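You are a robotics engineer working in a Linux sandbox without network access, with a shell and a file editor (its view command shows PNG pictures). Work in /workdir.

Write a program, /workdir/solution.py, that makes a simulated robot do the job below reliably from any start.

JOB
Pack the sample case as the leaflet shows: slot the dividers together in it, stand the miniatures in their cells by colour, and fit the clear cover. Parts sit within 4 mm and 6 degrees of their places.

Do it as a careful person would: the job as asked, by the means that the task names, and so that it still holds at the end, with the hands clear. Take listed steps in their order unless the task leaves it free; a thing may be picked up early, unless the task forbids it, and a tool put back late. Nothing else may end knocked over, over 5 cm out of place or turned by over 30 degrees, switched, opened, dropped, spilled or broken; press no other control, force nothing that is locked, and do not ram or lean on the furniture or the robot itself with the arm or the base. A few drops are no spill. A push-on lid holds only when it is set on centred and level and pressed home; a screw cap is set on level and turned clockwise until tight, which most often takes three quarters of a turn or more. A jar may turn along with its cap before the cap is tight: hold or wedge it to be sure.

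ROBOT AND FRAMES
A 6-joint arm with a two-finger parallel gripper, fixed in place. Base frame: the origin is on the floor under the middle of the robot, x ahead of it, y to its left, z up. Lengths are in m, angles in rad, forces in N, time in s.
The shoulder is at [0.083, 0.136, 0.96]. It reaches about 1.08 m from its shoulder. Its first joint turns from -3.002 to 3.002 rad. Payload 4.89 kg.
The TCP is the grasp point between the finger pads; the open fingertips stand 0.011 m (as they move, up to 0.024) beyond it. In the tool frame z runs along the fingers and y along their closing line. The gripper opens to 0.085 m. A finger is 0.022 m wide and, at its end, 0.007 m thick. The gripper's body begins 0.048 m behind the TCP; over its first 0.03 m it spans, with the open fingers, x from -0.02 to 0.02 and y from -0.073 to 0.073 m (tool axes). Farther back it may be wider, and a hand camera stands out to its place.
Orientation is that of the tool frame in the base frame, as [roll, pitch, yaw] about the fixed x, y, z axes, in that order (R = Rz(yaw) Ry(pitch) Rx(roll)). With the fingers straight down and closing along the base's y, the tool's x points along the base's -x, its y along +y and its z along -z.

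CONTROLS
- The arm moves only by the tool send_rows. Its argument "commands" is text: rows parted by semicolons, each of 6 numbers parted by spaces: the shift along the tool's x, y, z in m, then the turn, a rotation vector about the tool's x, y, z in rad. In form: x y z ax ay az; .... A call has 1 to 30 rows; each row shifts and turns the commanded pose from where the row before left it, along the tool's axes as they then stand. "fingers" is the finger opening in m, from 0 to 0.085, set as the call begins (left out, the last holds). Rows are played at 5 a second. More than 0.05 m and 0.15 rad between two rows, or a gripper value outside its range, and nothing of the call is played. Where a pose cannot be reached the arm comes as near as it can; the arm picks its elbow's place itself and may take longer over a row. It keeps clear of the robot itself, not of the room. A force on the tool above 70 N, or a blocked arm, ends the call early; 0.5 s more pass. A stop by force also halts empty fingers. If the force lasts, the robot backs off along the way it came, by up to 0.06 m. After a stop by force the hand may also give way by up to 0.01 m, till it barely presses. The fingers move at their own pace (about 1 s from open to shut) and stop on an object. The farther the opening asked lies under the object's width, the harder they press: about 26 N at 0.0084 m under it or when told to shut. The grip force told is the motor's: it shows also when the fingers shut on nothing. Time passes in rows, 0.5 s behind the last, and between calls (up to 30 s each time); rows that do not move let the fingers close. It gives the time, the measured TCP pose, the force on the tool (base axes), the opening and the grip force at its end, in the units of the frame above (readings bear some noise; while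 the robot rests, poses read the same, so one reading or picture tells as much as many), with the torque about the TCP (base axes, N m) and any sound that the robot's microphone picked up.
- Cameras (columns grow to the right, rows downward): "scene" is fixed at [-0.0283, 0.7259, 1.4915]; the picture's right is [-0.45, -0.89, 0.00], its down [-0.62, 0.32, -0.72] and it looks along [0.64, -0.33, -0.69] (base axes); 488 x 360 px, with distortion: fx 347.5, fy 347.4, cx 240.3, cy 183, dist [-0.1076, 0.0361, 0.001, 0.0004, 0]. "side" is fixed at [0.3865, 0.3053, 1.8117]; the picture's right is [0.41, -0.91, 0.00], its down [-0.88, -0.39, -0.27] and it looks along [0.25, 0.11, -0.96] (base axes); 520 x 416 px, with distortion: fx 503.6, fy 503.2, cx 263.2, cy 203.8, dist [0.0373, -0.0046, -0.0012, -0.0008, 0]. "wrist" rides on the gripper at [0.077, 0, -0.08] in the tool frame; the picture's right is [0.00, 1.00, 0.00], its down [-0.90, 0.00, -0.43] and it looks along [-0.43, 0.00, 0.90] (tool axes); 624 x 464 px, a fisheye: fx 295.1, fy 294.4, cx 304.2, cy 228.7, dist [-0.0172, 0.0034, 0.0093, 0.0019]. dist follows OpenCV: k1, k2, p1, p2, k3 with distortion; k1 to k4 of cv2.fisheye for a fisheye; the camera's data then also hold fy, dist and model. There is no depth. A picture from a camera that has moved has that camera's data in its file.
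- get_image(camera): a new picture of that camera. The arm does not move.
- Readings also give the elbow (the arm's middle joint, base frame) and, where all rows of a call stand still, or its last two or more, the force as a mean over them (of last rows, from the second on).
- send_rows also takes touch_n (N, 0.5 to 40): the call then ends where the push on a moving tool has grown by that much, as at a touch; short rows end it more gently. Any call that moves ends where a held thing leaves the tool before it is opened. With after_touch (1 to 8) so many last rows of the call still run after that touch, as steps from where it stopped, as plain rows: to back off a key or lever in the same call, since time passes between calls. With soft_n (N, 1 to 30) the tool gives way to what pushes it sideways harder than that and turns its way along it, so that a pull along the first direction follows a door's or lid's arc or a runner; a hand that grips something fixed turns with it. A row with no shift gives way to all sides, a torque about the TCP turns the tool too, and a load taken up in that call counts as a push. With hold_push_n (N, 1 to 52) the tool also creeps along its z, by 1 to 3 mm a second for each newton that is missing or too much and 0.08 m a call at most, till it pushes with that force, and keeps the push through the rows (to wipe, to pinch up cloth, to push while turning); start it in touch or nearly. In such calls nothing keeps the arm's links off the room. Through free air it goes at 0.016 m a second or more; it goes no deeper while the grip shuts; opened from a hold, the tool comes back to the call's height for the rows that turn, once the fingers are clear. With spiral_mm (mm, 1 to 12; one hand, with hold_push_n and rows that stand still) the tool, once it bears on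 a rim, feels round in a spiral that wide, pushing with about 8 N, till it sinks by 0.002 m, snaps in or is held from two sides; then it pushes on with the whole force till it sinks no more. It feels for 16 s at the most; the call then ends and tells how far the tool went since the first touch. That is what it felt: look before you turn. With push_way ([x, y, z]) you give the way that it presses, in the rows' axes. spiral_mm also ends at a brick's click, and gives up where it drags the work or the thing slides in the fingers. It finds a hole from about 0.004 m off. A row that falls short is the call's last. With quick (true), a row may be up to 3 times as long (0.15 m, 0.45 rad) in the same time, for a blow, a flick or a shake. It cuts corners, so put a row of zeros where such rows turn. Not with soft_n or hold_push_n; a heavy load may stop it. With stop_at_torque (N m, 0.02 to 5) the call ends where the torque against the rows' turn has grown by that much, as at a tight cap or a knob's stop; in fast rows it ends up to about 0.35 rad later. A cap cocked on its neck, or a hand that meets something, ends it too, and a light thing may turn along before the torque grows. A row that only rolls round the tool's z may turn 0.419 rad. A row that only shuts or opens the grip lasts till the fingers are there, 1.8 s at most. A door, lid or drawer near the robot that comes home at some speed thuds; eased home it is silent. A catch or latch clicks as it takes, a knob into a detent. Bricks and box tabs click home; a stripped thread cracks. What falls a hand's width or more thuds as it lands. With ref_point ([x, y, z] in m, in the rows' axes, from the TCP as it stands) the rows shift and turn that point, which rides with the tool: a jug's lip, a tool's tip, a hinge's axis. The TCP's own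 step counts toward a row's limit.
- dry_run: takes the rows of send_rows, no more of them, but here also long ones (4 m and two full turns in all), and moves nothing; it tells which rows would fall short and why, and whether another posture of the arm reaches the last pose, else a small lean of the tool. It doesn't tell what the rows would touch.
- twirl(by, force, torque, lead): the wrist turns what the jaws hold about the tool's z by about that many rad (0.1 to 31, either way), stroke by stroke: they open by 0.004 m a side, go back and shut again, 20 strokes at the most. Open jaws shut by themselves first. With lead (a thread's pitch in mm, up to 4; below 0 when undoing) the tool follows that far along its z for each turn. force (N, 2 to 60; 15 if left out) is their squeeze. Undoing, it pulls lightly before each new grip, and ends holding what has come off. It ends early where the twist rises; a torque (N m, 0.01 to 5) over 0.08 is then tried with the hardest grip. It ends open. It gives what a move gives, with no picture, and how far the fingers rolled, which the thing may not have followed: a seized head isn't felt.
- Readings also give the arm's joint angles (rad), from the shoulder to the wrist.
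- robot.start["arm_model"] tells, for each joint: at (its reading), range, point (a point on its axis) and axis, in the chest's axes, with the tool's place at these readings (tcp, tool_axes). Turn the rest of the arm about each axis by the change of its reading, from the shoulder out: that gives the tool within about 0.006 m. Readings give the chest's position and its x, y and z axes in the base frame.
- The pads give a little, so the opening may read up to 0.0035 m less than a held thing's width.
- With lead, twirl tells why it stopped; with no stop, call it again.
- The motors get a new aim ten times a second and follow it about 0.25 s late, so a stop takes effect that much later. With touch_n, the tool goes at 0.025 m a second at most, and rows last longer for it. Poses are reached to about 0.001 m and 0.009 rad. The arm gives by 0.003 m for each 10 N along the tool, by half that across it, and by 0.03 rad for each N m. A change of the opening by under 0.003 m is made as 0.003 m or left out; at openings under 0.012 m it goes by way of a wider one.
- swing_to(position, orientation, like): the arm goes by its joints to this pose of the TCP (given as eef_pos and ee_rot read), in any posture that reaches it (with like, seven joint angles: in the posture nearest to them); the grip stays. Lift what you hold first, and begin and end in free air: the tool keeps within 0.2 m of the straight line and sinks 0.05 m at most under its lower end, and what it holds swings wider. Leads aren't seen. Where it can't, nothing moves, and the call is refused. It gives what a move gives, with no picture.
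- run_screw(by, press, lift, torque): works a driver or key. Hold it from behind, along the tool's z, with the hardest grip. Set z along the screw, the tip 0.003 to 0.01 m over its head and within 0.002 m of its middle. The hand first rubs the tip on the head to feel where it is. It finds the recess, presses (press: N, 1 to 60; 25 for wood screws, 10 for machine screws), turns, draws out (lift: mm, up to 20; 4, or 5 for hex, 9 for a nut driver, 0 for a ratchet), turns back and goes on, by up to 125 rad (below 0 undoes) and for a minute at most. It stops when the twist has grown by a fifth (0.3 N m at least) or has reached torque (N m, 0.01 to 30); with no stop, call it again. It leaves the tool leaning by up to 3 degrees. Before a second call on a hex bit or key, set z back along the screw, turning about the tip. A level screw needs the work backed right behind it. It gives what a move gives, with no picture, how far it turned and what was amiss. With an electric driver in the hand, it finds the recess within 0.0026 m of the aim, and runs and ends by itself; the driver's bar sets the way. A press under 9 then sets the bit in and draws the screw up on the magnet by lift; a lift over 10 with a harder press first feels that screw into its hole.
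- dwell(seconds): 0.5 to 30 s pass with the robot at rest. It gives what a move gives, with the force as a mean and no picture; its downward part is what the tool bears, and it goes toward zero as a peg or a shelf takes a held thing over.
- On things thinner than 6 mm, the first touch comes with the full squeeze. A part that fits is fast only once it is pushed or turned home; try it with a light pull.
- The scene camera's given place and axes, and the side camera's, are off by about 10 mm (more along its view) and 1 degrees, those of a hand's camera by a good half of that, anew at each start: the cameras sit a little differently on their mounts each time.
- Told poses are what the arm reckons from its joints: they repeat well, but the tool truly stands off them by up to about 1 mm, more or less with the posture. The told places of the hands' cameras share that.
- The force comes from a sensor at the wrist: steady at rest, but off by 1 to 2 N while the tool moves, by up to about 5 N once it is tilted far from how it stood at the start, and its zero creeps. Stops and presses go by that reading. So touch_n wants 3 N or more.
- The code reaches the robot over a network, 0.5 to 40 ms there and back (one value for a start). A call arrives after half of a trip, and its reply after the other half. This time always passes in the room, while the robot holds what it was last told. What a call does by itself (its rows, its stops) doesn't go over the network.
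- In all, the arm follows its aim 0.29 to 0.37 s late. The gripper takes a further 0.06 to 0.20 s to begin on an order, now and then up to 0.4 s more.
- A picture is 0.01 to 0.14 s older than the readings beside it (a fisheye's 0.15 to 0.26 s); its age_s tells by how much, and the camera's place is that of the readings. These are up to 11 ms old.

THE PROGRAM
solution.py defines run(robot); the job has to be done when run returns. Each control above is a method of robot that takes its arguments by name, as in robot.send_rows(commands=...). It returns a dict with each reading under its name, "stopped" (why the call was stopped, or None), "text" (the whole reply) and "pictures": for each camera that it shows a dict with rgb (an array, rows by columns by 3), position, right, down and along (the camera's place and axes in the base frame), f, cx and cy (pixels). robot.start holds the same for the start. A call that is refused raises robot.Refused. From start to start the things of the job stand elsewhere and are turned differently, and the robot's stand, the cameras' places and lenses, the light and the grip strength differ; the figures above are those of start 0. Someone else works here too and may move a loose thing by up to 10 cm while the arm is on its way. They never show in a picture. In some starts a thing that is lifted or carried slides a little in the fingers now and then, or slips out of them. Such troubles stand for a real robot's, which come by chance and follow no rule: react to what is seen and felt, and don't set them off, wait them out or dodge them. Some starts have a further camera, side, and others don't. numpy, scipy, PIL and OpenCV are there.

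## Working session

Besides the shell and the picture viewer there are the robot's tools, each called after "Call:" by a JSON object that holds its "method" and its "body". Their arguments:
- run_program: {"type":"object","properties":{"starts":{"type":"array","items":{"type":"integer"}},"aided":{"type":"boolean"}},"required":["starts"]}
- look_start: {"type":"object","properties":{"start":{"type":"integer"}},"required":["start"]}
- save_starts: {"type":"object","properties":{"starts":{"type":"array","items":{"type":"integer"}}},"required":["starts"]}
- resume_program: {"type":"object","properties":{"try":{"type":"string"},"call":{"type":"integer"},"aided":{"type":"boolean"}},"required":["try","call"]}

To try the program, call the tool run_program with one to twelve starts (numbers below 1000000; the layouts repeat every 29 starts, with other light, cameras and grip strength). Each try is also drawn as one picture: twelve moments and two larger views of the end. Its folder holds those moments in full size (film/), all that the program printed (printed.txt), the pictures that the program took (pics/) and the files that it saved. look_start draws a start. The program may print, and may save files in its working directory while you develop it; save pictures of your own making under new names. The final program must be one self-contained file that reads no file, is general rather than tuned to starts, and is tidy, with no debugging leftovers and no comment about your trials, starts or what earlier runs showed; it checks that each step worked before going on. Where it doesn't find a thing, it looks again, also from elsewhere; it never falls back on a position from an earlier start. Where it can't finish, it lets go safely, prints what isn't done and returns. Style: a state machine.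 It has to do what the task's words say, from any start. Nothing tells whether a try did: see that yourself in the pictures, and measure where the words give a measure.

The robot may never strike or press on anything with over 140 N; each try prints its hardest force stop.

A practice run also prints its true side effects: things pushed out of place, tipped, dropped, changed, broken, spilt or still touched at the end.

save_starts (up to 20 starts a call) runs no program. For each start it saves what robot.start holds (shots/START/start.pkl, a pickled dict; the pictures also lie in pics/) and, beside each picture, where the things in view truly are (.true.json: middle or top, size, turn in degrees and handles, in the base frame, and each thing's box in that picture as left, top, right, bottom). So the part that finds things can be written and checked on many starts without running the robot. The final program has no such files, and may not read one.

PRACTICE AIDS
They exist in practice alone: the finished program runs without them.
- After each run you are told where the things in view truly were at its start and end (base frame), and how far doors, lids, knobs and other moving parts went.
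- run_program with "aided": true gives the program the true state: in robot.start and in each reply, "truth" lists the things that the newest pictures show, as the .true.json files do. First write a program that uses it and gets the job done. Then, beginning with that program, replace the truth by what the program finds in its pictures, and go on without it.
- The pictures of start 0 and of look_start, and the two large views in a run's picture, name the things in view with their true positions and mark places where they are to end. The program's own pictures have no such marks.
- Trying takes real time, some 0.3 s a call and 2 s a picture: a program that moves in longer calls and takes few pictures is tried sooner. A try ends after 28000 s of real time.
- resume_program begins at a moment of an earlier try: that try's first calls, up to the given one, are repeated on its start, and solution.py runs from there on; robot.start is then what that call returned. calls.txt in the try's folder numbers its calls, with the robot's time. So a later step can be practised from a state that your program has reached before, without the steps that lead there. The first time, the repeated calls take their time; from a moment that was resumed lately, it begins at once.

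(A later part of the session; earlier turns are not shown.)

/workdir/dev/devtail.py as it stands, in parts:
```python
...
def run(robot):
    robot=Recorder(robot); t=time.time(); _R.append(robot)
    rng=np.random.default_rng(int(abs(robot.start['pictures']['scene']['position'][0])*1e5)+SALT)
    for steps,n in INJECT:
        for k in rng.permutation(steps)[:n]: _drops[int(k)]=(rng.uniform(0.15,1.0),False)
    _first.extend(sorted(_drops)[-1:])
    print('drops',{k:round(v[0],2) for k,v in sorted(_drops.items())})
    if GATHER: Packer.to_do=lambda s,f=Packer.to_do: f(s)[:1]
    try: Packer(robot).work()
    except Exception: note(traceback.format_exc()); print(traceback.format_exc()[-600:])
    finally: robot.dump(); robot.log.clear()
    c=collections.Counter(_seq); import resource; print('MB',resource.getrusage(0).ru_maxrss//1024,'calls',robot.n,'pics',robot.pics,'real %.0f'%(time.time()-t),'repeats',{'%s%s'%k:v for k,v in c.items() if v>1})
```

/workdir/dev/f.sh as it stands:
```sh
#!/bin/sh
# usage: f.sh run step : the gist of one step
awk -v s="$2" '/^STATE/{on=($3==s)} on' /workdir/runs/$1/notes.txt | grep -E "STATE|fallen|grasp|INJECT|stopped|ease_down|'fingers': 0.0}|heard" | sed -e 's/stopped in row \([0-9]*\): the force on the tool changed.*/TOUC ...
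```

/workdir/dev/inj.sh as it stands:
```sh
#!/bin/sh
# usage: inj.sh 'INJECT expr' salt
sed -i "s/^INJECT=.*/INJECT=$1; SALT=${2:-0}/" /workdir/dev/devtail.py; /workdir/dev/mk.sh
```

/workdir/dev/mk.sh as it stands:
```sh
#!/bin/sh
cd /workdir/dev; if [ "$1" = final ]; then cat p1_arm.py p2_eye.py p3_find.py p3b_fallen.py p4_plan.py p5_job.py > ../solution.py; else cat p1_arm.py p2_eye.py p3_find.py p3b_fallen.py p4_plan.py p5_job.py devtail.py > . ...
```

Call:
{"method": "run_program", "body": {"starts": [1,4,9,14,19,22], "aided": true}}

```text
start 1: the program ran to its end; ended at 729 s after 380 calls; force stops 0; side effects: none; picture: runs/025_start1/film.png
truly, at the start (base frame, m): sample case middle [0.616, 0.464, 0.767], turned 27.0 degrees; long divider middle [0.87, 0.375, 0.768], turned -45.0 degrees; long divider middle [0.891, 0.396, 0.768], turned -45.0 degrees; short divider middle [0.806, 0.311, 0.768], turned -45.0 degrees; short divider middle [0.827, 0.332, 0.768], turned -45.0 degrees; short divider middle [0.849, 0.354, 0.768], turned -45.0 degrees; red miniature middle [0.385, 0.69, 0.789], turned 82.0 degrees; red miniature middle [0.298, 0.681, 0.789], turned -10.0 degrees; red miniature middle [0.573, 0.635, 0.789], turned 114.0 degrees; blue miniature middle [0.247, 0.588, 0.789], turned 24.0 degrees; blue miniature middle [0.305, 0.546, 0.789], turned 73.0 degrees; blue miniature middle [0.529, 0.819, 0.789], turned -11.0 degrees; green miniature middle [0.339, 0.749, 0.789], turned -36.0 degrees; green miniature middle [0.493, 0.727, 0.789], turned -45.0 degrees; green miniature middle [0.492, 0.556, 0.789], turned 100.0 degrees; white miniature middle [0.47, 0.864, 0.789], turned 179.0 degrees
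truly, at the end (base frame, m): sample case middle [0.616, 0.464, 0.767], turned 26.0 degrees; long divider middle [0.626, 0.445, 0.77], turned 26.0 degrees; long divider middle [0.606, 0.484, 0.77], turned 26.0 degrees; short divider middle [0.655, 0.484, 0.77], turned 117.0 degrees; short divider middle [0.616, 0.464, 0.77], turned 116.0 degrees; short divider middle [0.577, 0.445, 0.77], turned -64.0 degrees; red miniature middle [0.385, 0.69, 0.789], turned 82.0 degrees; red miniature middle [0.298, 0.681, 0.789], turned -10.0 degrees; red miniature middle [0.573, 0.635, 0.789], turned 114.0 degrees; blue miniature middle [0.247, 0.588, 0.789], turned 24.0 degrees; blue miniature middle [0.305, 0.546, 0.789], turned 73.0 degrees; blue miniature middle [0.529, 0.819, 0.789], turned -11.0 degrees; green miniature middle [0.339, 0.749, 0.789], turned -36.0 degrees; green miniature middle [0.493, 0.727, 0.789], turned -45.0 degrees; green miniature middle [0.492, 0.556, 0.789], turned 100.0 degrees; white miniature middle [0.47, 0.864, 0.789], turned 179.0 degrees
drops {0: 0.68, 1: 0.52, 2: 0.33, 3: 0.4, 4: 0.39}
Cannot finish: STOP
Not in place: red miniature, red miniature, red miniature, blue miniature, blue miniature, blue miniature, green miniature, green miniature, green miniature, white miniature, white miniature, white miniature, cover
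MB 385 calls 380 pics 70 real 746 repeats {'approach0': 2, 'take0': 3, 'carry0': 3, 'choose0': 3, 'size_up_divider0': 2, 'approach1': 2, 'take1': 3, 'carry1': 3, 'choose1': 3, 'approach2': 2, 'take2': 3, 'carry2': 3, 'choose2': 3, 'approach3': 2, 'take3': 3, 'carry3': 3, 'choose3': 3, 'approach4': 2, 'take4': 3, 'carry4': 3, 'choose4': 3}

start 4: the program ran to its end; ended at 1193 s after 641 calls; force stops 0; side effects: none; picture: runs/025_start4/film.png
truly, at the start (base frame, m): sample case middle [0.654, 0.435, 0.767], turned -99.0 degrees; long divider middle [0.87, 0.304, 0.768], turned -45.0 degrees; long divider middle [0.891, 0.325, 0.768], turned -45.0 degrees; short divider middle [0.806, 0.24, 0.768], turned -45.0 degrees; short divider middle [0.827, 0.262, 0.768], turned -45.0 degrees; short divider middle [0.849, 0.283, 0.768], turned -45.0 degrees; red miniature middle [0.436, 0.623, 0.789], turned -122.0 degrees; red miniature middle [0.288, 0.667, 0.789], turned 13.0 degrees; red miniature middle [0.46, 0.54, 0.789], turned -134.0 degrees; blue miniature middle [0.233, 0.587, 0.789], turned -94.0 degrees; blue miniature middle [0.309, 0.487, 0.789], turned -40.0 degrees; blue miniature middle [0.516, 0.659, 0.789], turned -79.0 degrees; green miniature middle [0.415, 0.717, 0.789], turned 19.0 degrees; green miniature middle [0.565, 0.576, 0.789], turned 71.0 degrees; green miniature middle [0.481, 0.372, 0.789], turned -53.0 degrees; white miniature middle [0.524, 0.735, 0.789], turned -137.0 degrees
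truly, at the end (base frame, m): sample case middle [0.653, 0.433, 0.767], turned -99.0 degrees; long divider middle [0.631, 0.436, 0.77], turned -99.0 degrees; long divider middle [0.674, 0.43, 0.77], turned 81.0 degrees; short divider middle [0.653, 0.433, 0.77], turned -9.0 degrees; short divider middle [0.646, 0.39, 0.77], turned 172.0 degrees; short divider middle [0.659, 0.476, 0.77], turned 171.0 degrees; red miniature middle [0.436, 0.623, 0.789], turned -122.0 degrees; red miniature middle [0.288, 0.667, 0.789], turned 13.0 degrees; red miniature middle [0.46, 0.54, 0.789], turned -134.0 degrees; blue miniature middle [0.233, 0.587, 0.789], turned -94.0 degrees; blue miniature middle [0.309, 0.487, 0.789], turned -40.0 degrees; blue miniature middle [0.516, 0.659, 0.789], turned -79.0 degrees; green miniature middle [0.415, 0.717, 0.789], turned 19.0 degrees; green miniature middle [0.565, 0.576, 0.789], turned 71.0 degrees; green miniature middle [0.481, 0.372, 0.789], turned -53.0 degrees; white miniature middle [0.524, 0.735, 0.789], turned -137.0 degrees
drops {0: 0.92, 1: 0.84, 2: 0.62, 3: 0.63, 4: 0.6}
Cannot finish: STOP
Not in place: red miniature, red miniature, red miniature, blue miniature, blue miniature, blue miniature, green miniature, green miniature, green miniature, white miniature, white miniature, white miniature, cover
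MB 447 calls 641 pics 112 real 1364 repeats {'approach0': 2, 'take0': 4, 'carry0': 3, 'choose0': 4, 'size_up_divider0': 2, 'plan_rescue0': 2, 'set_aside0': 7, 'approach1': 2, 'take1': 3, 'carry1': 3, 'choose1': 3, 'approach2': 2, 'take2': 3, 'carry2': 3, 'choose2': 3, 'size_up_divider2': 2, 'approach3': 2, 'take3': 4, 'carry3': 3, 'choose3': 4, 'size_up_divider3': 3, 'plan_rescue3': 2, 'set_aside3': 4, 'approach4': 2, 'take4': 5, 'carry4': 3, 'choose4': 5, 'size_up_divider4': 4, 'plan_rescue4': 3, 'set_aside4': 3}

start 9: the program ran to its end; ended at 929 s after 464 calls; force stops 0; side effects: none; picture: runs/025_start9/film.png
truly, at the start (base frame, m): sample case middle [0.648, 0.289, 0.767], turned -43.0 degrees; long divider middle [0.905, 0.198, 0.768], turned -45.0 degrees; long divider middle [0.926, 0.22, 0.768], turned -45.0 degrees; short divider middle [0.841, 0.135, 0.768], turned -45.0 degrees; short divider middle [0.863, 0.156, 0.768], turned -45.0 degrees; short divider middle [0.884, 0.177, 0.768], turned -45.0 degrees; red miniature middle [0.444, 0.511, 0.789], turned 54.0 degrees; red miniature middle [0.398, 0.638, 0.789], turned -39.0 degrees; red miniature middle [0.64, 0.467, 0.789], turned -67.0 degrees; blue miniature middle [0.269, 0.483, 0.789], turned -166.0 degrees; blue miniature middle [0.299, 0.395, 0.789], turned 175.0 degrees; blue miniature middle [0.583, 0.618, 0.789], turned -144.0 degrees; green miniature middle [0.339, 0.588, 0.789], turned -47.0 degrees; green miniature middle [0.497, 0.548, 0.789], turned 92.0 degrees; green miniature middle [0.473, 0.327, 0.789], turned 173.0 degrees; white miniature middle [0.458, 0.689, 0.789], turned 134.0 degrees
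truly, at the end (base frame, m): sample case middle [0.648, 0.29, 0.767], turned -44.0 degrees; long divider middle [0.632, 0.274, 0.77], turned -44.0 degrees; long divider middle [0.663, 0.306, 0.77], turned -44.0 degrees; short divider middle [0.679, 0.26, 0.77], turned -134.0 degrees; short divider middle [0.648, 0.29, 0.77], turned 46.0 degrees; short divider middle [0.616, 0.32, 0.77], turned -134.0 degrees; red miniature middle [0.444, 0.511, 0.789], turned 54.0 degrees; red miniature middle [0.398, 0.638, 0.789], turned -39.0 degrees; red miniature middle [0.64, 0.467, 0.789], turned -67.0 degrees; blue miniature middle [0.269, 0.483, 0.789], turned -166.0 degrees; blue miniature middle [0.299, 0.395, 0.789], turned 175.0 degrees; blue miniature middle [0.583, 0.618, 0.789], turned -144.0 degrees; green miniature middle [0.339, 0.588, 0.789], turned -47.0 degrees; green miniature middle [0.497, 0.548, 0.789], turned 92.0 degrees; green miniature middle [0.473, 0.327, 0.789], turned 173.0 degrees; white miniature middle [0.458, 0.689, 0.789], turned 134.0 degrees
drops {0: 0.95, 1: 0.43, 2: 0.98, 3: 0.69, 4: 0.86}
Cannot finish: STOP
Not in place: red miniature, red miniature, red miniature, blue miniature, blue miniature, blue miniature, green miniature, green miniature, green miniature, white miniature, white miniature, white miniature, cover
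MB 406 calls 464 pics 97 real 1092 repeats {'approach0': 2, 'take0': 3, 'carry0': 3, 'choose0': 3, 'approach1': 2, 'take1': 3, 'carry1': 3, 'choose1': 3, 'size_up_divider1': 2, 'approach2': 2, 'take2': 3, 'carry2': 3, 'choose2': 3, 'approach3': 2, 'take3': 6, 'carry3': 3, 'choose3': 6, 'size_up_divider3': 4, 'plan_rescue3': 4, 'set_aside3': 3, 'approach4': 2, 'take4': 4, 'carry4': 3, 'choose4': 4, 'size_up_divider4': 2, 'plan_rescue4': 2, 'set_aside4': 2}

start 14: the program ran to its end; ended at 849 s after 454 calls; force stops 0; side effects: none; picture: runs/025_start14/film.png
truly, at the start (base frame, m): sample case middle [0.59, 0.408, 0.767], turned -66.0 degrees; long divider middle [0.834, 0.269, 0.768], turned -45.0 degrees; long divider middle [0.856, 0.29, 0.768], turned -45.0 degrees; short divider middle [0.771, 0.205, 0.768], turned -45.0 degrees; short divider middle [0.792, 0.226, 0.768], turned -45.0 degrees; short divider middle [0.813, 0.247, 0.768], turned -45.0 degrees; red miniature middle [0.361, 0.643, 0.789], turned -3.0 degrees; red miniature middle [0.227, 0.641, 0.789], turned -92.0 degrees; red miniature middle [0.45, 0.506, 0.789], turned -95.0 degrees; blue miniature middle [0.153, 0.573, 0.789], turned 118.0 degrees; blue miniature middle [0.233, 0.499, 0.789], turned -129.0 degrees; blue miniature middle [0.512, 0.668, 0.789], turned -67.0 degrees; green miniature middle [0.26, 0.703, 0.789], turned 67.0 degrees; green miniature middle [0.544, 0.584, 0.789], turned -53.0 degrees; green miniature middle [0.405, 0.568, 0.789], turned -42.0 degrees; white miniature middle [0.414, 0.781, 0.789], turned -164.0 degrees
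truly, at the end (base frame, m): sample case middle [0.588, 0.41, 0.767], turned -65.0 degrees; long divider middle [0.569, 0.4, 0.77], turned 115.0 degrees; long divider middle [0.609, 0.419, 0.77], turned 115.0 degrees; short divider middle [0.57, 0.449, 0.77], turned 25.0 degrees; short divider middle [0.588, 0.41, 0.77], turned 26.0 degrees; short divider middle [0.608, 0.37, 0.77], turned 26.0 degrees; red miniature middle [0.361, 0.643, 0.789], turned -3.0 degrees; red miniature middle [0.227, 0.641, 0.789], turned -92.0 degrees; red miniature middle [0.45, 0.506, 0.789], turned -95.0 degrees; blue miniature middle [0.153, 0.573, 0.789], turned 118.0 degrees; blue miniature middle [0.233, 0.499, 0.789], turned -129.0 degrees; blue miniature middle [0.512, 0.668, 0.789], turned -67.0 degrees; green miniature middle [0.26, 0.703, 0.789], turned 67.0 degrees; green miniature middle [0.544, 0.584, 0.789], turned -53.0 degrees; green miniature middle [0.405, 0.568, 0.789], turned -42.0 degrees; white miniature middle [0.414, 0.781, 0.789], turned -164.0 degrees
drops {0: 0.21, 1: 0.35, 2: 0.36, 3: 0.29, 4: 0.51}
Cannot finish: STOP
Not in place: red miniature, red miniature, red miniature, blue miniature, blue miniature, blue miniature, green miniature, green miniature, green miniature, white miniature, white miniature, white miniature, cover
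MB 471 calls 454 pics 110 real 1023 repeats {'approach0': 2, 'take0': 2, 'carry0': 3, 'choose0': 3, 'size_up_divider0': 2, 'approach1': 2, 'take1': 3, 'carry1': 3, 'choose1': 3, 'approach2': 2, 'take2': 2, 'carry2': 3, 'choose2': 3, 'size_up_divider2': 3, 'approach3': 2, 'take3': 3, 'carry3': 3, 'choose3': 3, 'size_up_divider3': 2, 'approach4': 2, 'take4': 3, 'carry4': 3, 'choose4': 3, 'size_up_divider4': 2, 'set_aside4': 2}

start 19: the program ran to its end; ended at 1373 s after 623 calls; force stops 0; side effects: none; picture: runs/025_start19/film.png
truly, at the start (base frame, m): sample case middle [0.514, 0.395, 0.767], turned -165.0 degrees; long divider middle [0.799, 0.304, 0.768], turned -45.0 degrees; long divider middle [0.82, 0.325, 0.768], turned -45.0 degrees; short divider middle [0.735, 0.24, 0.768], turned -45.0 degrees; short divider middle [0.757, 0.262, 0.768], turned -45.0 degrees; short divider middle [0.778, 0.283, 0.768], turned -45.0 degrees; red miniature middle [0.294, 0.686, 0.789], turned 38.0 degrees; red miniature middle [0.142, 0.678, 0.789], turned -176.0 degrees; red miniature middle [0.489, 0.652, 0.789], turned -44.0 degrees; blue miniature middle [0.176, 0.626, 0.789], turned -41.0 degrees; blue miniature middle [0.192, 0.528, 0.789], turned 105.0 degrees; blue miniature middle [0.396, 0.674, 0.789], turned -36.0 degrees; green miniature middle [0.229, 0.757, 0.789], turned 103.0 degrees; green miniature middle [0.404, 0.502, 0.789], turned -113.0 degrees; green miniature middle [0.326, 0.566, 0.789], turned -67.0 degrees; white miniature middle [0.432, 0.739, 0.789], turned -179.0 degrees
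truly, at the end (base frame, m): sample case middle [0.515, 0.394, 0.767], turned -165.0 degrees; long divider middle [0.521, 0.373, 0.77], turned -165.0 degrees; long divider middle [0.51, 0.416, 0.77], turned 15.0 degrees; short divider middle [0.516, 0.394, 0.77], turned 105.0 degrees; short divider middle [0.821, 0.325, 0.768], turned -45.0 degrees; short divider middle [0.645, 0.263, 0.765], turned -23.0 degrees; red miniature middle [0.294, 0.686, 0.789], turned 38.0 degrees; red miniature middle [0.142, 0.678, 0.789], turned -176.0 degrees; red miniature middle [0.489, 0.652, 0.789], turned -44.0 degrees; blue miniature middle [0.176, 0.626, 0.789], turned -41.0 degrees; blue miniature middle [0.192, 0.528, 0.789], turned 105.0 degrees; blue miniature middle [0.396, 0.674, 0.789], turned -36.0 degrees; green miniature middle [0.229, 0.757, 0.789], turned 103.0 degrees; green miniature middle [0.404, 0.502, 0.789], turned -113.0 degrees; green miniature middle [0.326, 0.566, 0.789], turned -67.0 degrees; white miniature middle [0.432, 0.739, 0.789], turned -179.0 degrees
drops {0: 0.91, 1: 0.85, 2: 0.45, 3: 0.79, 4: 0.22}
Cannot finish: too many tries to pick up what has fallen
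Not in place: short divider, short divider, red miniature, red miniature, red miniature, blue miniature, blue miniature, blue miniature, green miniature, green miniature, green miniature, white miniature, white miniature, white miniature, cover
MB 585 calls 623 pics 198 real 1673 repeats {'approach0': 2, 'take0': 4, 'carry0': 3, 'choose0': 4, 'size_up_divider0': 3, 'plan_rescue0': 2, 'set_aside0': 3, 'approach1': 2, 'take1': 4, 'carry1': 3, 'choose1': 4, 'size_up_divider1': 3, 'plan_rescue1': 2, 'set_aside1': 2, 'approach2': 2, 'take2': 4, 'carry2': 3, 'choose2': 4, 'size_up_divider2': 2, 'plan_rescue2': 2, 'set_aside2': 2, 'take3': 7, 'choose3': 10, 'size_up_divider3': 17, 'plan_rescue3': 6, 'survey3': 3, 'take_stock3': 3, 'read_rack3': 3}

start 22: the program ran to its end; ended at 1003 s after 520 calls; force stops 0; side effects: none; picture: runs/025_start22/film.png
truly, at the start (base frame, m): sample case middle [0.577, 0.393, 0.767], turned -137.0 degrees; long divider middle [0.795, 0.309, 0.768], turned -45.0 degrees; long divider middle [0.82, 0.325, 0.768], turned -45.0 degrees; short divider middle [0.735, 0.24, 0.768], turned -45.0 degrees; short divider middle [0.757, 0.262, 0.768], turned -45.0 degrees; short divider middle [0.778, 0.283, 0.768], turned -45.0 degrees; red miniature middle [0.34, 0.639, 0.789], turned -49.0 degrees; red miniature middle [0.187, 0.681, 0.789], turned -131.0 degrees; red miniature middle [0.429, 0.525, 0.789], turned -48.0 degrees; blue miniature middle [0.217, 0.598, 0.789], turned 14.0 degrees; blue miniature middle [0.317, 0.438, 0.789], turned -21.0 degrees; blue miniature middle [0.364, 0.574, 0.789], turned 150.0 degrees; green miniature middle [0.381, 0.71, 0.789], turned -130.0 degrees; green miniature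 middle [0.496, 0.632, 0.789], turned -150.0 degrees; green miniature middle [0.412, 0.355, 0.789], turned 160.0 degrees; white miniature middle [0.421, 0.832, 0.789], turned -164.0 degrees
truly, at the end (base frame, m): sample case middle [0.578, 0.392, 0.767], turned -138.0 degrees; long divider middle [0.564, 0.409, 0.77], turned -138.0 degrees; long divider middle [0.593, 0.376, 0.77], turned 42.0 degrees; short divider middle [0.545, 0.364, 0.77], turned 133.0 degrees; short divider middle [0.578, 0.392, 0.77], turned -49.0 degrees; short divider middle [0.611, 0.422, 0.77], turned 132.0 degrees; red miniature middle [0.34, 0.639, 0.789], turned -49.0 degrees; red miniature middle [0.187, 0.681, 0.789], turned -131.0 degrees; red miniature middle [0.429, 0.525, 0.789], turned -48.0 degrees; blue miniature middle [0.217, 0.598, 0.789], turned 14.0 degrees; blue miniature middle [0.317, 0.438, 0.789], turned -21.0 degrees; blue miniature middle [0.364, 0.574, 0.789], turned 150.0 degrees; green miniature middle [0.381, 0.71, 0.789], turned -130.0 degrees; green miniature middle [0.496, 0.632, 0.789], turned -150.0 degrees; green miniature middle [0.412, 0.355, 0.789], turned 160.0 degrees; white miniature middle [0.421, 0.832, 0.789], turned -164.0 degrees
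drops {0: 0.59, 1: 0.8, 2: 0.96, 3: 0.6, 4: 0.39}
Cannot finish: STOP
Not in place: red miniature, red miniature, red miniature, blue miniature, blue miniature, blue miniature, green miniature, green miniature, green miniature, white miniature, white miniature, white miniature, cover
MB 418 calls 520 pics 103 real 1194 repeats {'approach0': 3, 'take0': 6, 'carry0': 4, 'recover0': 2, 'choose0': 6, 'size_up_divider0': 4, 'plan_rescue0': 3, 'set_aside0': 3, 'approach1': 2, 'take1': 4, 'carry1': 3, 'choose1': 4, 'size_up_divider1': 2, 'plan_rescue1': 2, 'set_aside1': 2, 'approach2': 2, 'take2': 3, 'carry2': 3, 'choose2': 3, 'set_aside2': 2, 'approach3': 2, 'take3': 3, 'carry3': 3, 'choose3': 3, 'size_up_divider3': 2, 'approach4': 2, 'take4': 3, 'carry4': 3, 'choose4': 3, 'size_up_divider4': 2}
```

```bash
cd /workdir/dev; ./f.sh 025_start19 2 | tail -22; echo; ./f.sh 025_start19 3 | head -70
```

```text
 ease_down -> 0.1 mm
@choose @size_up_divider  fallen short 0.57 [708. 230. 776.] tilt 36 err [ 0.7 -1.1 2.1] true tilt 36
@plan_rescue  grasp lack 0.0 thick 3 tilt 11 phi 0 slant 0.07 extra 45 at [29. 0. 35.]
@take  #291 t618 1 {'fingers': 0.0} [739.6 217.2 800.1] F [-1.17 -1.53 1.55] w3.2 
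@set_aside  #295 t625 6 t5.0 [760. 224.1 831.6] F [-0.8 -0.3 0.1] w2.9 TOUCH r6
 #296 t628 20 t8.0 [759.6 224. 815.6] F [-0.8 0.1 0.8] w2.9 TOUCH r15
 #300 t633 5 t6.0 [756.1 220.3 799.5] F [-0.3 -0.3 1.3] w2.9 TOUCH r5
 ease_down -> -0.1 mm
@choose @approach @take  #307 t643 1 {'fingers': 0.0} [732.9 242.2 781.4] F [-0.41 0.09 0.77] w2.9 
@carry @square_up  #313 t657 16 t20.0 [429.6 373. 828.9] F [-0.6 -0.7 2.5] w2.9 TOUCH r10
@carry @slot_in  #326 t676 8 t6.0 [515. 393.9 802.3] F [-1.3 -0.5 1.4] w2.9 TOUCH r7
 ease_down -> 18.9 mm
 #329 t679 4 t6.0 [515.9 393.1 802. ] F [-1.1 -0.5 0.6] w2.9 TOUCH r3
 ease_down -> 18.6 mm
 #332 t682 4 t6.0 [515.1 394.5 802.3] F [ 0. -0.8 0.8] w2.9 TOUCH r3
 ease_down -> 18.9 mm
 #336 t686 5 t6.0 [516.2 393. 783.3] F [-0.8 0. 1.2] w2.9 TOUCH r5
 ease_down -> -0.1 mm
@press_divider  #339 t692 13 {'fingers': 0.0} [515.9 392.6 847.4] F [-0.5 -0.4 1. ] w0.0 
 #341 t696 6 t8.0 [515.9 392.5 816.5] F [-0.6 -0.1 2. ] w0.0 TOUCH r6
 ease_down -> -0.2 mm
@choose 
@approach @take  #347 t706 1 {'fingers': 0.0} [777.6 283.4 781.2] F [-0.71 -0.48 1.42] w2.9 
@carry  INJECT drop at row 8 of 28
 #350 t711 3 {'fingers': 0.05} [624.5 281.2 900. ] F [-0.6 -0.7 0.9] w50.1 heard: thud
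 #351 t712 1 {'fingers': 0.0} [624.4 281.3 900.1] F [-0.58 -0.76 0.81] w0.0 
@recover @choose @size_up_divider  fallen short 0.38 [737. 308. 761.] tilt 100 err [-84.3 -16.6 -7. ] true tilt 0
@size_up_divider  fallen short 0.38 [743. 307. 762.] tilt 94 err [-78.2 -17.6 -6.2] true tilt 0
@plan_rescue  grasp lack 0.0 thick 44 tilt 12 phi 83 slant 0.18 extra 0 at [-58. -8. 21.]
@take  #378 t784 1 {'fingers': 0.0} [710.3 261.1 781. ] F [-2.79 0.04 3.31] w0.0 
@choose @size_up_divider  fallen short 0.39 [743. 306. 760.] tilt 106 err [-78.1 -19. -8.3] true tilt 0
@plan_rescue  grasp lack 0.0 thick 44 tilt 16 phi 90 slant 0.27 extra 0 at [-0. -3. 22.]
@take  #395 t831 1 {'fingers': 0.0} [738.2 310.9 782.5] F [-17.07 8.83 10.95] w12.3 
@choose @size_up_divider  fallen short 0.38 [742. 307. 760.] tilt 104 err [-79.4 -17.5 -8.4] true tilt 0
@plan_rescue  grasp lack 0.0 thick 44 tilt 15 phi 90 slant 0.24 extra 0 at [58. 5. 22.]
@take  #412 t877 1 {'fingers': 0.0} [709.7 261.3 779.1] F [-4.18 0.55 4.43] w0.0 
@choose @size_up_divider  fallen short 0.39 [734. 314. 772.] tilt 41 err [-86.9 -10.8 4.2] true tilt 0
@size_up_divider  fallen short 0.40 [743. 306. 760.] tilt 105 err [-77.9 -19.2 -8.2] true tilt 0
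@survey @take_stock @read_rack @choose @size_up_divider  fallen short 0.39 [735. 314. 772.] tilt 43 err [-85.9 -11.2 3.6] true tilt 0
@size_up_divider  fallen short 0.38 [736. 313. 771.] tilt 50 err [-85.1 -12.1 3.1] true tilt 0
@plan_rescue  grasp lack 0.0 thick 3 tilt 50 phi 0 slant 0.77 extra 0 at [14. 0. 28.]
@take  #481 t1037 1 {'fingers': 0.0} [742. 285.5 790.4] F [-2.24 -2.37 2.84] w0.0 
@choose @size_up_divider  fallen short 0.39 [743. 305. 761.] tilt 100 err [-77.8 -19.6 -7.1] true tilt 0
@size_up_divider  fallen short 0.47 [645. 263. 768.] tilt 10 err [ 0.5 -0.2 2.5] true tilt 12
@survey @take_stock @read_rack @choose @size_up_divider  fallen short 0.26 [546. 334. 777.] tilt 30 err [ 29.6 -59.9 6.6] true tilt 0
@size_up_divider  fallen short 0.39 [646. 262. 766.] tilt 11 err [ 1.1 -1.1 0.6] true tilt 12
@size_up_divider  fallen short 0.37 [742. 300. 759.] tilt 105 err [-79.3 -24.5 -9.4] true tilt 0
@survey @take_stock @read_rack @choose @size_up_divider  fallen short 0.39 [739. 308. 761.] tilt 95 err [-81.8 -16.8 -7.2] true tilt 0
@size_up_divider  fallen short 0.38 [735. 314. 771.] tilt 44 err [-86. -10.6 2.9] true tilt 0
@plan_rescue  grasp lack 0.0 thick 3 tilt 44 phi 0 slant -0.70 extra 0 at [ 0. 0. 28.]
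@take  #602 t1317 1 {'fingers': 0.0} [749.7 300.3 792.6] F [-1.56 -2.57 2.44] w0.0 
@choose @size_up_divider  fallen short 0.38 [734. 315. 772.] tilt 39 err [-87.2 -10.3 3.8] true tilt 0
@plan_rescue  grasp lack 0.0 thick 3 tilt 39 phi 0 slant -0.63 extra 0 at [ 0. 0. 35.]
@take  #619 t1362 1 {'fingers': 0.0} [749.7 297.6 800.5] F [-1.65 -2.46 2.78] w0.0 
@choose @size_up_divider 
```

View /workdir/runs/025_start19/film.png

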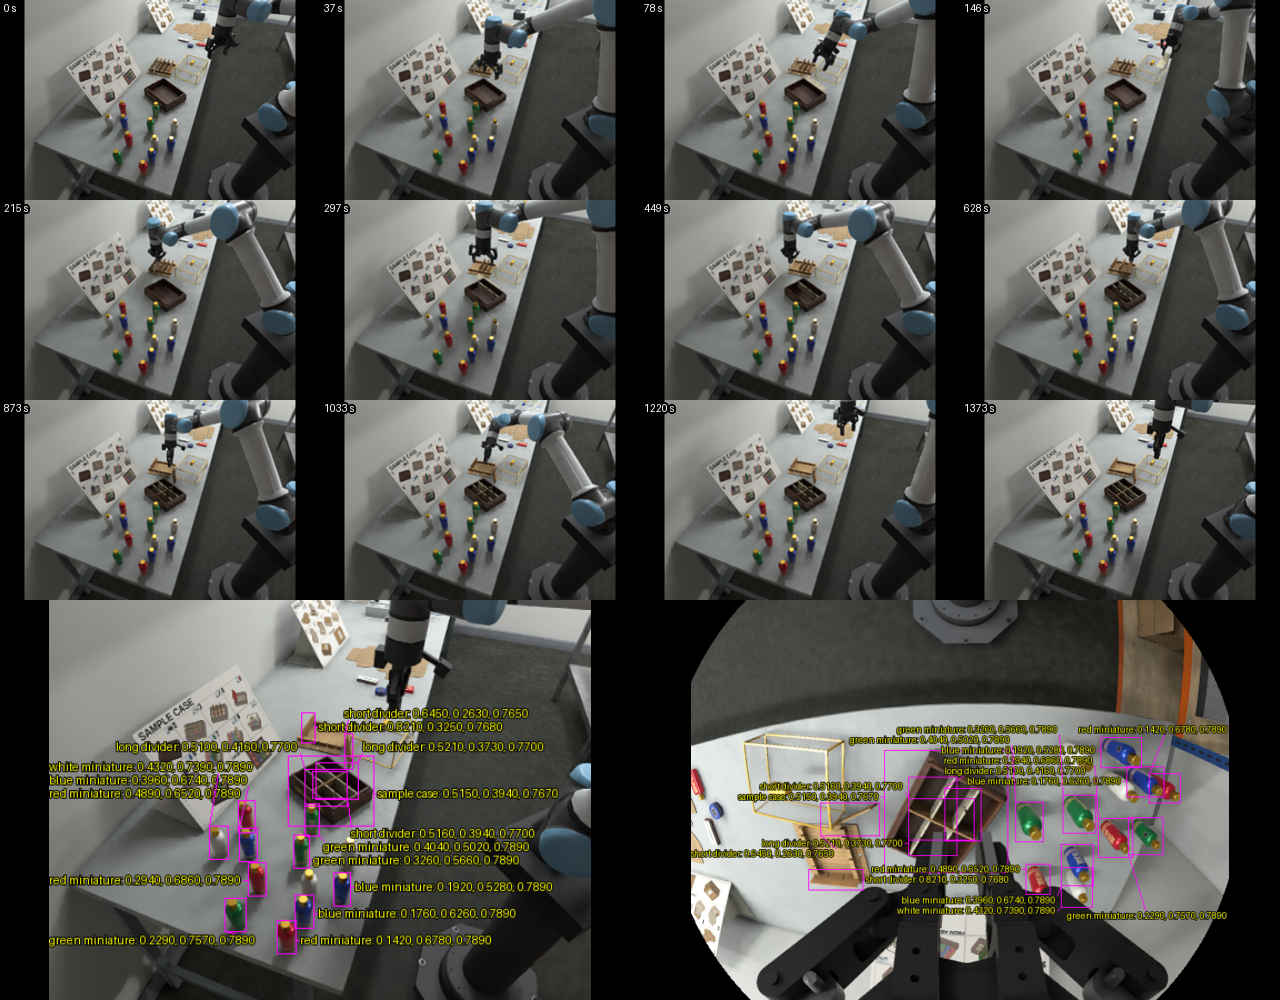

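```bash
cd /workdir/dev; sed -i 's/^ONLY=.*/ONLY=False/; s/^ROWS=.*/ROWS=14/; s/rng.uniform(0.15,1.0)/rng.uniform(0.2,1.0)/' devtail.py; ./inj.sh '[(range(5,17),4),(range(17,18),1)]' 8
```

```text
1883 ../solution.py
```

Call:
{"method": "run_program", "body": {"starts": [2,6,11,16,21,26], "aided": true}}

```text
start 2: the program ran to its end; ended at 1155 s after 623 calls; force stops 0; side effects: miniature green was dropped, not set down; miniature white was dropped, not set down; miniature green was dropped, not set down; miniature red was dropped, not set down; picture: runs/026_start2/film.png
truly, at the start (base frame, m): sample case middle [0.611, 0.4, 0.767], turned -69.0 degrees; long divider middle [0.868, 0.305, 0.768], turned -45.0 degrees; long divider middle [0.891, 0.326, 0.768], turned -45.0 degrees; short divider middle [0.806, 0.241, 0.768], turned -45.0 degrees; short divider middle [0.827, 0.262, 0.768], turned -45.0 degrees; short divider middle [0.848, 0.283, 0.768], turned -45.0 degrees; red miniature middle [0.394, 0.634, 0.789], turned -21.0 degrees; red miniature middle [0.279, 0.593, 0.789], turned 111.0 degrees; red miniature middle [0.491, 0.54, 0.789], turned -93.0 degrees; blue miniature middle [0.238, 0.648, 0.789], turned -97.0 degrees; blue miniature middle [0.326, 0.446, 0.789], turned -9.0 degrees; blue miniature middle [0.521, 0.73, 0.789], turned -153.0 degrees; green miniature middle [0.363, 0.706, 0.789], turned 154.0 degrees; green miniature middle [0.544, 0.597, 0.789], turned -50.0 degrees; green miniature middle [0.448, 0.478, 0.789], turned -15.0 degrees; white miniature middle [0.438, 0.825, 0.789], turned 29.0 degrees
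truly, at the end (base frame, m): sample case middle [0.612, 0.402, 0.767], turned -69.0 degrees; long divider middle [0.591, 0.393, 0.77], turned 111.0 degrees; long divider middle [0.632, 0.409, 0.77], turned 111.0 degrees; short divider middle [0.612, 0.402, 0.77], turned 21.0 degrees; short divider middle [0.595, 0.442, 0.77], turned 21.0 degrees; short divider middle [0.627, 0.36, 0.77], turned 21.0 degrees; red miniature middle [0.588, 0.465, 0.797], turned -47.0 degrees; red miniature middle [0.629, 0.479, 0.797], turned 46.0 degrees; red miniature middle [0.547, 0.448, 0.797], turned -108.0 degrees; blue miniature middle [0.646, 0.439, 0.797], turned -150.0 degrees; blue miniature middle [0.563, 0.407, 0.797], turned -46.0 degrees; blue miniature middle [0.604, 0.423, 0.797], turned 170.0 degrees; green miniature middle [0.62, 0.382, 0.797], turned 98.0 degrees; green miniature middle [0.58, 0.366, 0.797], turned -80.0 degrees; green miniature middle [0.662, 0.398, 0.797], turned 126.0 degrees; white miniature middle [0.677, 0.357, 0.797], turned -76.0 degrees
drops {7: 0.37, 11: 0.33, 12: 0.58, 16: 0.9, 17: 0.38}
The case is packed and covered.
MB 448 calls 623 pics 143 real 1416 repeats {'carry0': 2, 'carry1': 2, 'carry2': 4, 'square_up2': 3, 'slot_in2': 3, 'carry3': 2, 'carry4': 2, 'approach7': 2, 'take7': 3, 'carry7': 2, 'recover7': 2, 'survey7': 2, 'take_stock7': 2, 'inspect7': 2, 'choose7': 3, 'approach11': 2, 'take11': 3, 'carry11': 2, 'choose11': 3, 'approach12': 2, 'take12': 2, 'carry12': 2, 'choose12': 2, 'approach16': 2, 'take16': 3, 'carry16': 2, 'choose16': 3, 'approach17': 2, 'take17': 2, 'carry17': 2, 'choose17': 2}

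start 6: the program ran to its end; ended at 944 s after 519 calls; force stops 0; side effects: none; picture: runs/026_start6/film.png
truly, at the start (base frame, m): sample case middle [0.673, 0.43, 0.767], turned 128.0 degrees; long divider middle [0.87, 0.304, 0.768], turned -45.0 degrees; long divider middle [0.891, 0.325, 0.768], turned -45.0 degrees; short divider middle [0.806, 0.24, 0.768], turned -45.0 degrees; short divider middle [0.827, 0.262, 0.768], turned -45.0 degrees; short divider middle [0.849, 0.283, 0.768], turned -45.0 degrees; red miniature middle [0.385, 0.638, 0.789], turned 55.0 degrees; red miniature middle [0.274, 0.661, 0.789], turned -14.0 degrees; red miniature middle [0.494, 0.553, 0.789], turned -57.0 degrees; blue miniature middle [0.235, 0.55, 0.789], turned -52.0 degrees; blue miniature middle [0.289, 0.494, 0.789], turned 129.0 degrees; blue miniature middle [0.571, 0.756, 0.789], turned 60.0 degrees; green miniature middle [0.31, 0.756, 0.789], turned 137.0 degrees; green miniature middle [0.607, 0.575, 0.789], turned -125.0 degrees; green miniature middle [0.386, 0.462, 0.789], turned -95.0 degrees; white miniature middle [0.502, 0.714, 0.789], turned 61.0 degrees
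truly, at the end (base frame, m): sample case middle [0.673, 0.43, 0.767], turned 130.0 degrees; long divider middle [0.656, 0.416, 0.77], turned -50.0 degrees; long divider middle [0.69, 0.444, 0.77], turned -50.0 degrees; short divider middle [0.701, 0.396, 0.77], turned 39.0 degrees; short divider middle [0.673, 0.43, 0.77], turned 38.0 degrees; short divider middle [0.645, 0.464, 0.77], turned 40.0 degrees; red miniature middle [0.633, 0.481, 0.797], turned 17.0 degrees; red miniature middle [0.666, 0.51, 0.797], turned -59.0 degrees; red miniature middle [0.597, 0.455, 0.797], turned -84.0 degrees; blue miniature middle [0.688, 0.475, 0.795], turned -72.0 degrees; blue miniature middle [0.66, 0.447, 0.797], turned 75.0 degrees; blue miniature middle [0.626, 0.421, 0.797], turned 29.0 degrees; green miniature middle [0.31, 0.756, 0.789], turned 137.0 degrees; green miniature middle [0.607, 0.575, 0.789], turned -125.0 degrees; green miniature middle [0.386, 0.462, 0.789], turned -94.0 degrees; white miniature middle [0.502, 0.714, 0.789], turned 61.0 degrees
drops {7: 0.27, 9: 0.34, 10: 0.93, 14: 0.5, 17: 0.56}
Cannot finish: too many tries to find everything
Not in place: blue miniature, green miniature, green miniature, green miniature, white miniature, white miniature, white miniature, cover
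MB 484 calls 519 pics 157 real 1207 repeats {'carry0': 2, 'carry1': 2, 'carry2': 2, 'carry3': 2, 'carry4': 2, 'approach7': 2, 'take7': 2, 'carry7': 2, 'choose7': 2, 'approach9': 2, 'take9': 2, 'carry9': 2, 'choose9': 2, 'survey10': 10, 'take_stock10': 9, 'inspect10': 9, 'choose10': 9}

start 11: the program ran to its end; ended at 886 s after 475 calls; force stops 0; side effects: none; picture: runs/026_start11/film.png
truly, at the start (base frame, m): sample case middle [0.682, 0.444, 0.767], turned -142.0 degrees; long divider middle [0.94, 0.304, 0.768], turned -45.0 degrees; long divider middle [0.962, 0.326, 0.768], turned -45.0 degrees; short divider middle [0.877, 0.241, 0.768], turned -45.0 degrees; short divider middle [0.898, 0.262, 0.768], turned -45.0 degrees; short divider middle [0.919, 0.283, 0.768], turned -45.0 degrees; red miniature middle [0.487, 0.628, 0.789], turned -26.0 degrees; red miniature middle [0.299, 0.677, 0.789], turned -106.0 degrees; red miniature middle [0.553, 0.555, 0.789], turned 39.0 degrees; blue miniature middle [0.318, 0.573, 0.789], turned -164.0 degrees; blue miniature middle [0.37, 0.497, 0.789], turned 110.0 degrees; blue miniature middle [0.608, 0.669, 0.789], turned -47.0 degrees; green miniature middle [0.457, 0.698, 0.789], turned 5.0 degrees; green miniature middle [0.581, 0.615, 0.789], turned -136.0 degrees; green miniature middle [0.496, 0.346, 0.789], turned -60.0 degrees; white miniature middle [0.423, 0.812, 0.789], turned -115.0 degrees
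truly, at the end (base frame, m): sample case middle [0.683, 0.443, 0.767], turned -141.0 degrees; long divider middle [0.67, 0.46, 0.77], turned 39.0 degrees; long divider middle [0.697, 0.426, 0.77], turned 39.0 degrees; short divider middle [0.683, 0.443, 0.77], turned -51.0 degrees; short divider middle [0.717, 0.47, 0.77], turned -52.0 degrees; short divider middle [0.649, 0.416, 0.77], turned -51.0 degrees; red miniature middle [0.736, 0.485, 0.797], turned -50.0 degrees; red miniature middle [0.764, 0.452, 0.797], turned -153.0 degrees; red miniature middle [0.708, 0.52, 0.797], turned 14.0 degrees; blue miniature middle [0.729, 0.423, 0.797], turned 155.0 degrees; blue miniature middle [0.701, 0.458, 0.797], turned 78.0 degrees; blue miniature middle [0.673, 0.491, 0.797], turned -74.0 degrees; green miniature middle [0.694, 0.396, 0.797], turned -31.0 degrees; green miniature middle [0.64, 0.465, 0.797], turned -163.0 degrees; green miniature middle [0.667, 0.43, 0.797], turned -83.0 degrees; white miniature middle [0.661, 0.368, 0.797], turned -162.0 degrees
drops {5: 0.22, 6: 0.73, 12: 1.0, 14: 0.79, 17: 0.45}
The case is packed and covered.
MB 420 calls 475 pics 113 real 1189 repeats {'carry0': 2, 'carry1': 2, 'carry2': 2, 'carry3': 2, 'carry4': 2, 'approach5': 2, 'take5': 2, 'carry5': 2, 'choose5': 2, 'approach17': 2, 'take17': 2, 'carry17': 2, 'choose17': 2}

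start 16: the program ran to its end; ended at 1365 s after 690 calls; force stops 0; side effects: none; picture: runs/026_start16/film.png
truly, at the start (base frame, m): sample case middle [0.572, 0.513, 0.767], turned 8.0 degrees; long divider middle [0.905, 0.41, 0.768], turned -45.0 degrees; long divider middle [0.931, 0.427, 0.768], turned -45.0 degrees; short divider middle [0.841, 0.346, 0.768], turned -45.0 degrees; short divider middle [0.863, 0.368, 0.768], turned -45.0 degrees; short divider middle [0.884, 0.389, 0.768], turned -45.0 degrees; red miniature middle [0.467, 0.779, 0.789], turned -148.0 degrees; red miniature middle [0.296, 0.817, 0.789], turned 125.0 degrees; red miniature middle [0.477, 0.676, 0.789], turned -52.0 degrees; blue miniature middle [0.317, 0.699, 0.789], turned -150.0 degrees; blue miniature middle [0.31, 0.566, 0.789], turned 150.0 degrees; blue miniature middle [0.627, 0.822, 0.789], turned 5.0 degrees; green miniature middle [0.354, 0.773, 0.789], turned 104.0 degrees; green miniature middle [0.599, 0.747, 0.789], turned -26.0 degrees; green miniature middle [0.447, 0.625, 0.789], turned -53.0 degrees; white miniature middle [0.476, 0.862, 0.789], turned -161.0 degrees
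truly, at the end (base frame, m): sample case middle [0.573, 0.513, 0.767], turned 8.0 degrees; long divider middle [0.576, 0.492, 0.77], turned 8.0 degrees; long divider middle [0.57, 0.535, 0.77], turned 8.0 degrees; short divider middle [0.573, 0.514, 0.77], turned 98.0 degrees; short divider middle [0.529, 0.508, 0.77], turned 98.0 degrees; short divider middle [0.616, 0.519, 0.77], turned 98.0 degrees; red miniature middle [0.508, 0.505, 0.797], turned -172.0 degrees; red miniature middle [0.503, 0.549, 0.797], turned 89.0 degrees; red miniature middle [0.514, 0.46, 0.797], turned -72.0 degrees; blue miniature middle [0.552, 0.511, 0.797], turned 179.0 degrees; blue miniature middle [0.558, 0.468, 0.797], turned 122.0 degrees; blue miniature middle [0.546, 0.555, 0.797], turned -48.0 degrees; green miniature middle [0.589, 0.561, 0.797], turned 73.0 degrees; green miniature middle [0.594, 0.515, 0.797], turned -37.0 degrees; green miniature middle [0.602, 0.475, 0.797], turned -88.0 degrees; white miniature middle [0.465, 0.866, 0.758], turned -179.0 degrees
drops {10: 0.74, 12: 0.94, 15: 0.27, 16: 0.39, 17: 0.48}
Cannot finish: too many tries to find everything
Not in place: white miniature, cover
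MB 548 calls 690 pics 207 real 1575 repeats {'carry0': 2, 'carry1': 3, 'square_up1': 2, 'slot_in1': 2, 'carry2': 2, 'carry3': 2, 'carry4': 2, 'survey10': 2, 'take_stock10': 2, 'inspect10': 2, 'choose10': 6, 'approach10': 2, 'take10': 4, 'carry10': 2, 'size_up_miniature10': 3, 'plan_rescue10': 2, 'set_aside10': 2, 'approach15': 2, 'take15': 2, 'carry15': 2, 'choose15': 2, 'approach16': 5, 'survey16': 10, 'take_stock16': 9, 'inspect16': 9, 'choose16': 13}

start 21: the program ran to its end; ended at 1824 s after 899 calls; force stops 0; side effects: miniature green was dropped, not set down; miniature white was dropped, not set down; miniature blue was dropped, not set down; miniature blue was dropped, not set down; picture: runs/026_start21/film.png
truly, at the start (base frame, m): sample case middle [0.619, 0.293, 0.767], turned 143.0 degrees; long divider middle [0.94, 0.233, 0.768], turned -45.0 degrees; long divider middle [0.962, 0.255, 0.768], turned -45.0 degrees; short divider middle [0.877, 0.17, 0.768], turned -45.0 degrees; short divider middle [0.898, 0.191, 0.768], turned -45.0 degrees; short divider middle [0.919, 0.212, 0.768], turned -45.0 degrees; red miniature middle [0.504, 0.536, 0.789], turned -30.0 degrees; red miniature middle [0.375, 0.565, 0.789], turned -105.0 degrees; red miniature middle [0.652, 0.473, 0.789], turned 45.0 degrees; blue miniature middle [0.242, 0.565, 0.789], turned -123.0 degrees; blue miniature middle [0.289, 0.495, 0.789], turned 123.0 degrees; blue miniature middle [0.451, 0.619, 0.789], turned -69.0 degrees; green miniature middle [0.305, 0.611, 0.789], turned 80.0 degrees; green miniature middle [0.597, 0.521, 0.789], turned 143.0 degrees; green miniature middle [0.466, 0.408, 0.789], turned -47.0 degrees; white miniature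 middle [0.502, 0.712, 0.789], turned 148.0 degrees
truly, at the end (base frame, m): sample case middle [0.619, 0.294, 0.767], turned 144.0 degrees; long divider middle [0.605, 0.277, 0.77], turned -36.0 degrees; long divider middle [0.632, 0.312, 0.77], turned -36.0 degrees; short divider middle [0.618, 0.295, 0.77], turned 53.0 degrees; short divider middle [0.584, 0.32, 0.77], turned 52.0 degrees; short divider middle [0.654, 0.268, 0.77], turned 53.0 degrees; red miniature middle [0.567, 0.333, 0.797], turned -57.0 degrees; red miniature middle [0.586, 0.368, 0.799], turned -134.0 degrees; red miniature middle [0.539, 0.298, 0.797], turned 30.0 degrees; blue miniature middle [0.629, 0.343, 0.797], turned -161.0 degrees; blue miniature middle [0.577, 0.273, 0.797], turned 65.0 degrees; blue miniature middle [0.602, 0.307, 0.797], turned -56.0 degrees; green miniature middle [0.663, 0.317, 0.797], turned 36.0 degrees; green miniature middle [0.637, 0.283, 0.797], turned 108.0 degrees; green miniature middle [0.612, 0.247, 0.797], turned -117.0 degrees; white miniature middle [0.702, 0.292, 0.798], turned 113.0 degrees
drops {9: 0.74, 10: 0.4, 11: 0.36, 16: 0.84, 17: 0.65}
Cannot finish: too many tries to grip
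Not in place: cover
MB 643 calls 899 pics 243 real 1820 repeats {'carry0': 2, 'carry1': 2, 'carry2': 2, 'carry3': 2, 'carry4': 2, 'approach9': 2, 'take9': 6, 'carry9': 2, 'choose9': 6, 'size_up_miniature9': 4, 'plan_rescue9': 4, 'set_aside9': 3, 'approach10': 2, 'take10': 2, 'carry10': 2, 'choose10': 2, 'approach11': 2, 'take11': 2, 'carry11': 2, 'choose11': 2, 'approach16': 2, 'take16': 4, 'carry16': 2, 'choose16': 4, 'size_up_miniature16': 2, 'plan_rescue16': 2, 'set_aside16': 2, 'take17': 13, 'survey17': 7, 'take_stock17': 7, 'inspect17': 8, 'choose17': 20, 'size_up_miniature17': 14, 'plan_rescue17': 12, 'set_aside17': 8}

start 26: the program ran to its end; ended at 894 s after 482 calls; force stops 0; side effects: none; picture: runs/026_start26/film.png
truly, at the start (base frame, m): sample case middle [0.596, 0.517, 0.767], turned -108.0 degrees; long divider middle [0.87, 0.375, 0.768], turned -45.0 degrees; long divider middle [0.891, 0.396, 0.768], turned -45.0 degrees; short divider middle [0.806, 0.311, 0.768], turned -45.0 degrees; short divider middle [0.827, 0.332, 0.768], turned -45.0 degrees; short divider middle [0.849, 0.354, 0.768], turned -45.0 degrees; red miniature middle [0.423, 0.703, 0.789], turned -44.0 degrees; red miniature middle [0.265, 0.744, 0.789], turned 91.0 degrees; red miniature middle [0.464, 0.62, 0.789], turned 10.0 degrees; blue miniature middle [0.235, 0.662, 0.789], turned -7.0 degrees; blue miniature middle [0.253, 0.578, 0.789], turned -30.0 degrees; blue miniature middle [0.467, 0.759, 0.789], turned -108.0 degrees; green miniature middle [0.39, 0.777, 0.789], turned -22.0 degrees; green miniature middle [0.535, 0.733, 0.789], turned 89.0 degrees; green miniature middle [0.389, 0.487, 0.789], turned 153.0 degrees;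 white miniature middle [0.311, 0.836, 0.789], turned 35.0 degrees
truly, at the end (base frame, m): sample case middle [0.596, 0.517, 0.767], turned -108.0 degrees; long divider middle [0.576, 0.524, 0.77], turned 72.0 degrees; long divider middle [0.618, 0.511, 0.77], turned 72.0 degrees; short divider middle [0.597, 0.517, 0.77], turned -17.0 degrees; short divider middle [0.61, 0.559, 0.77], turned -18.0 degrees; short divider middle [0.583, 0.476, 0.77], turned -18.0 degrees; red miniature middle [0.618, 0.581, 0.797], turned -57.0 degrees; red miniature middle [0.658, 0.567, 0.797], turned 44.0 degrees; red miniature middle [0.575, 0.594, 0.797], turned -4.0 degrees; blue miniature middle [0.645, 0.526, 0.797], turned -55.0 degrees; blue miniature middle [0.604, 0.54, 0.797], turned -74.0 degrees; blue miniature middle [0.561, 0.552, 0.797], turned -124.0 degrees; green miniature middle [0.631, 0.483, 0.797], turned -62.0 degrees; green miniature middle [0.591, 0.497, 0.797], turned 65.0 degrees; green miniature middle [0.548, 0.511, 0.797], turned 150.0 degrees; white miniature middle [0.619, 0.442, 0.797], turned -11.0 degrees
drops {6: 0.86, 8: 1.0, 11: 0.77, 12: 0.41, 17: 0.21}
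The case is packed and covered.
MB 417 calls 482 pics 116 real 1187 repeats {'carry0': 2, 'carry1': 2, 'carry2': 2, 'carry3': 2, 'carry4': 2, 'approach12': 2, 'take12': 2, 'carry12': 2, 'choose12': 2, 'approach17': 2, 'take17': 2, 'carry17': 2, 'choose17': 2}
```

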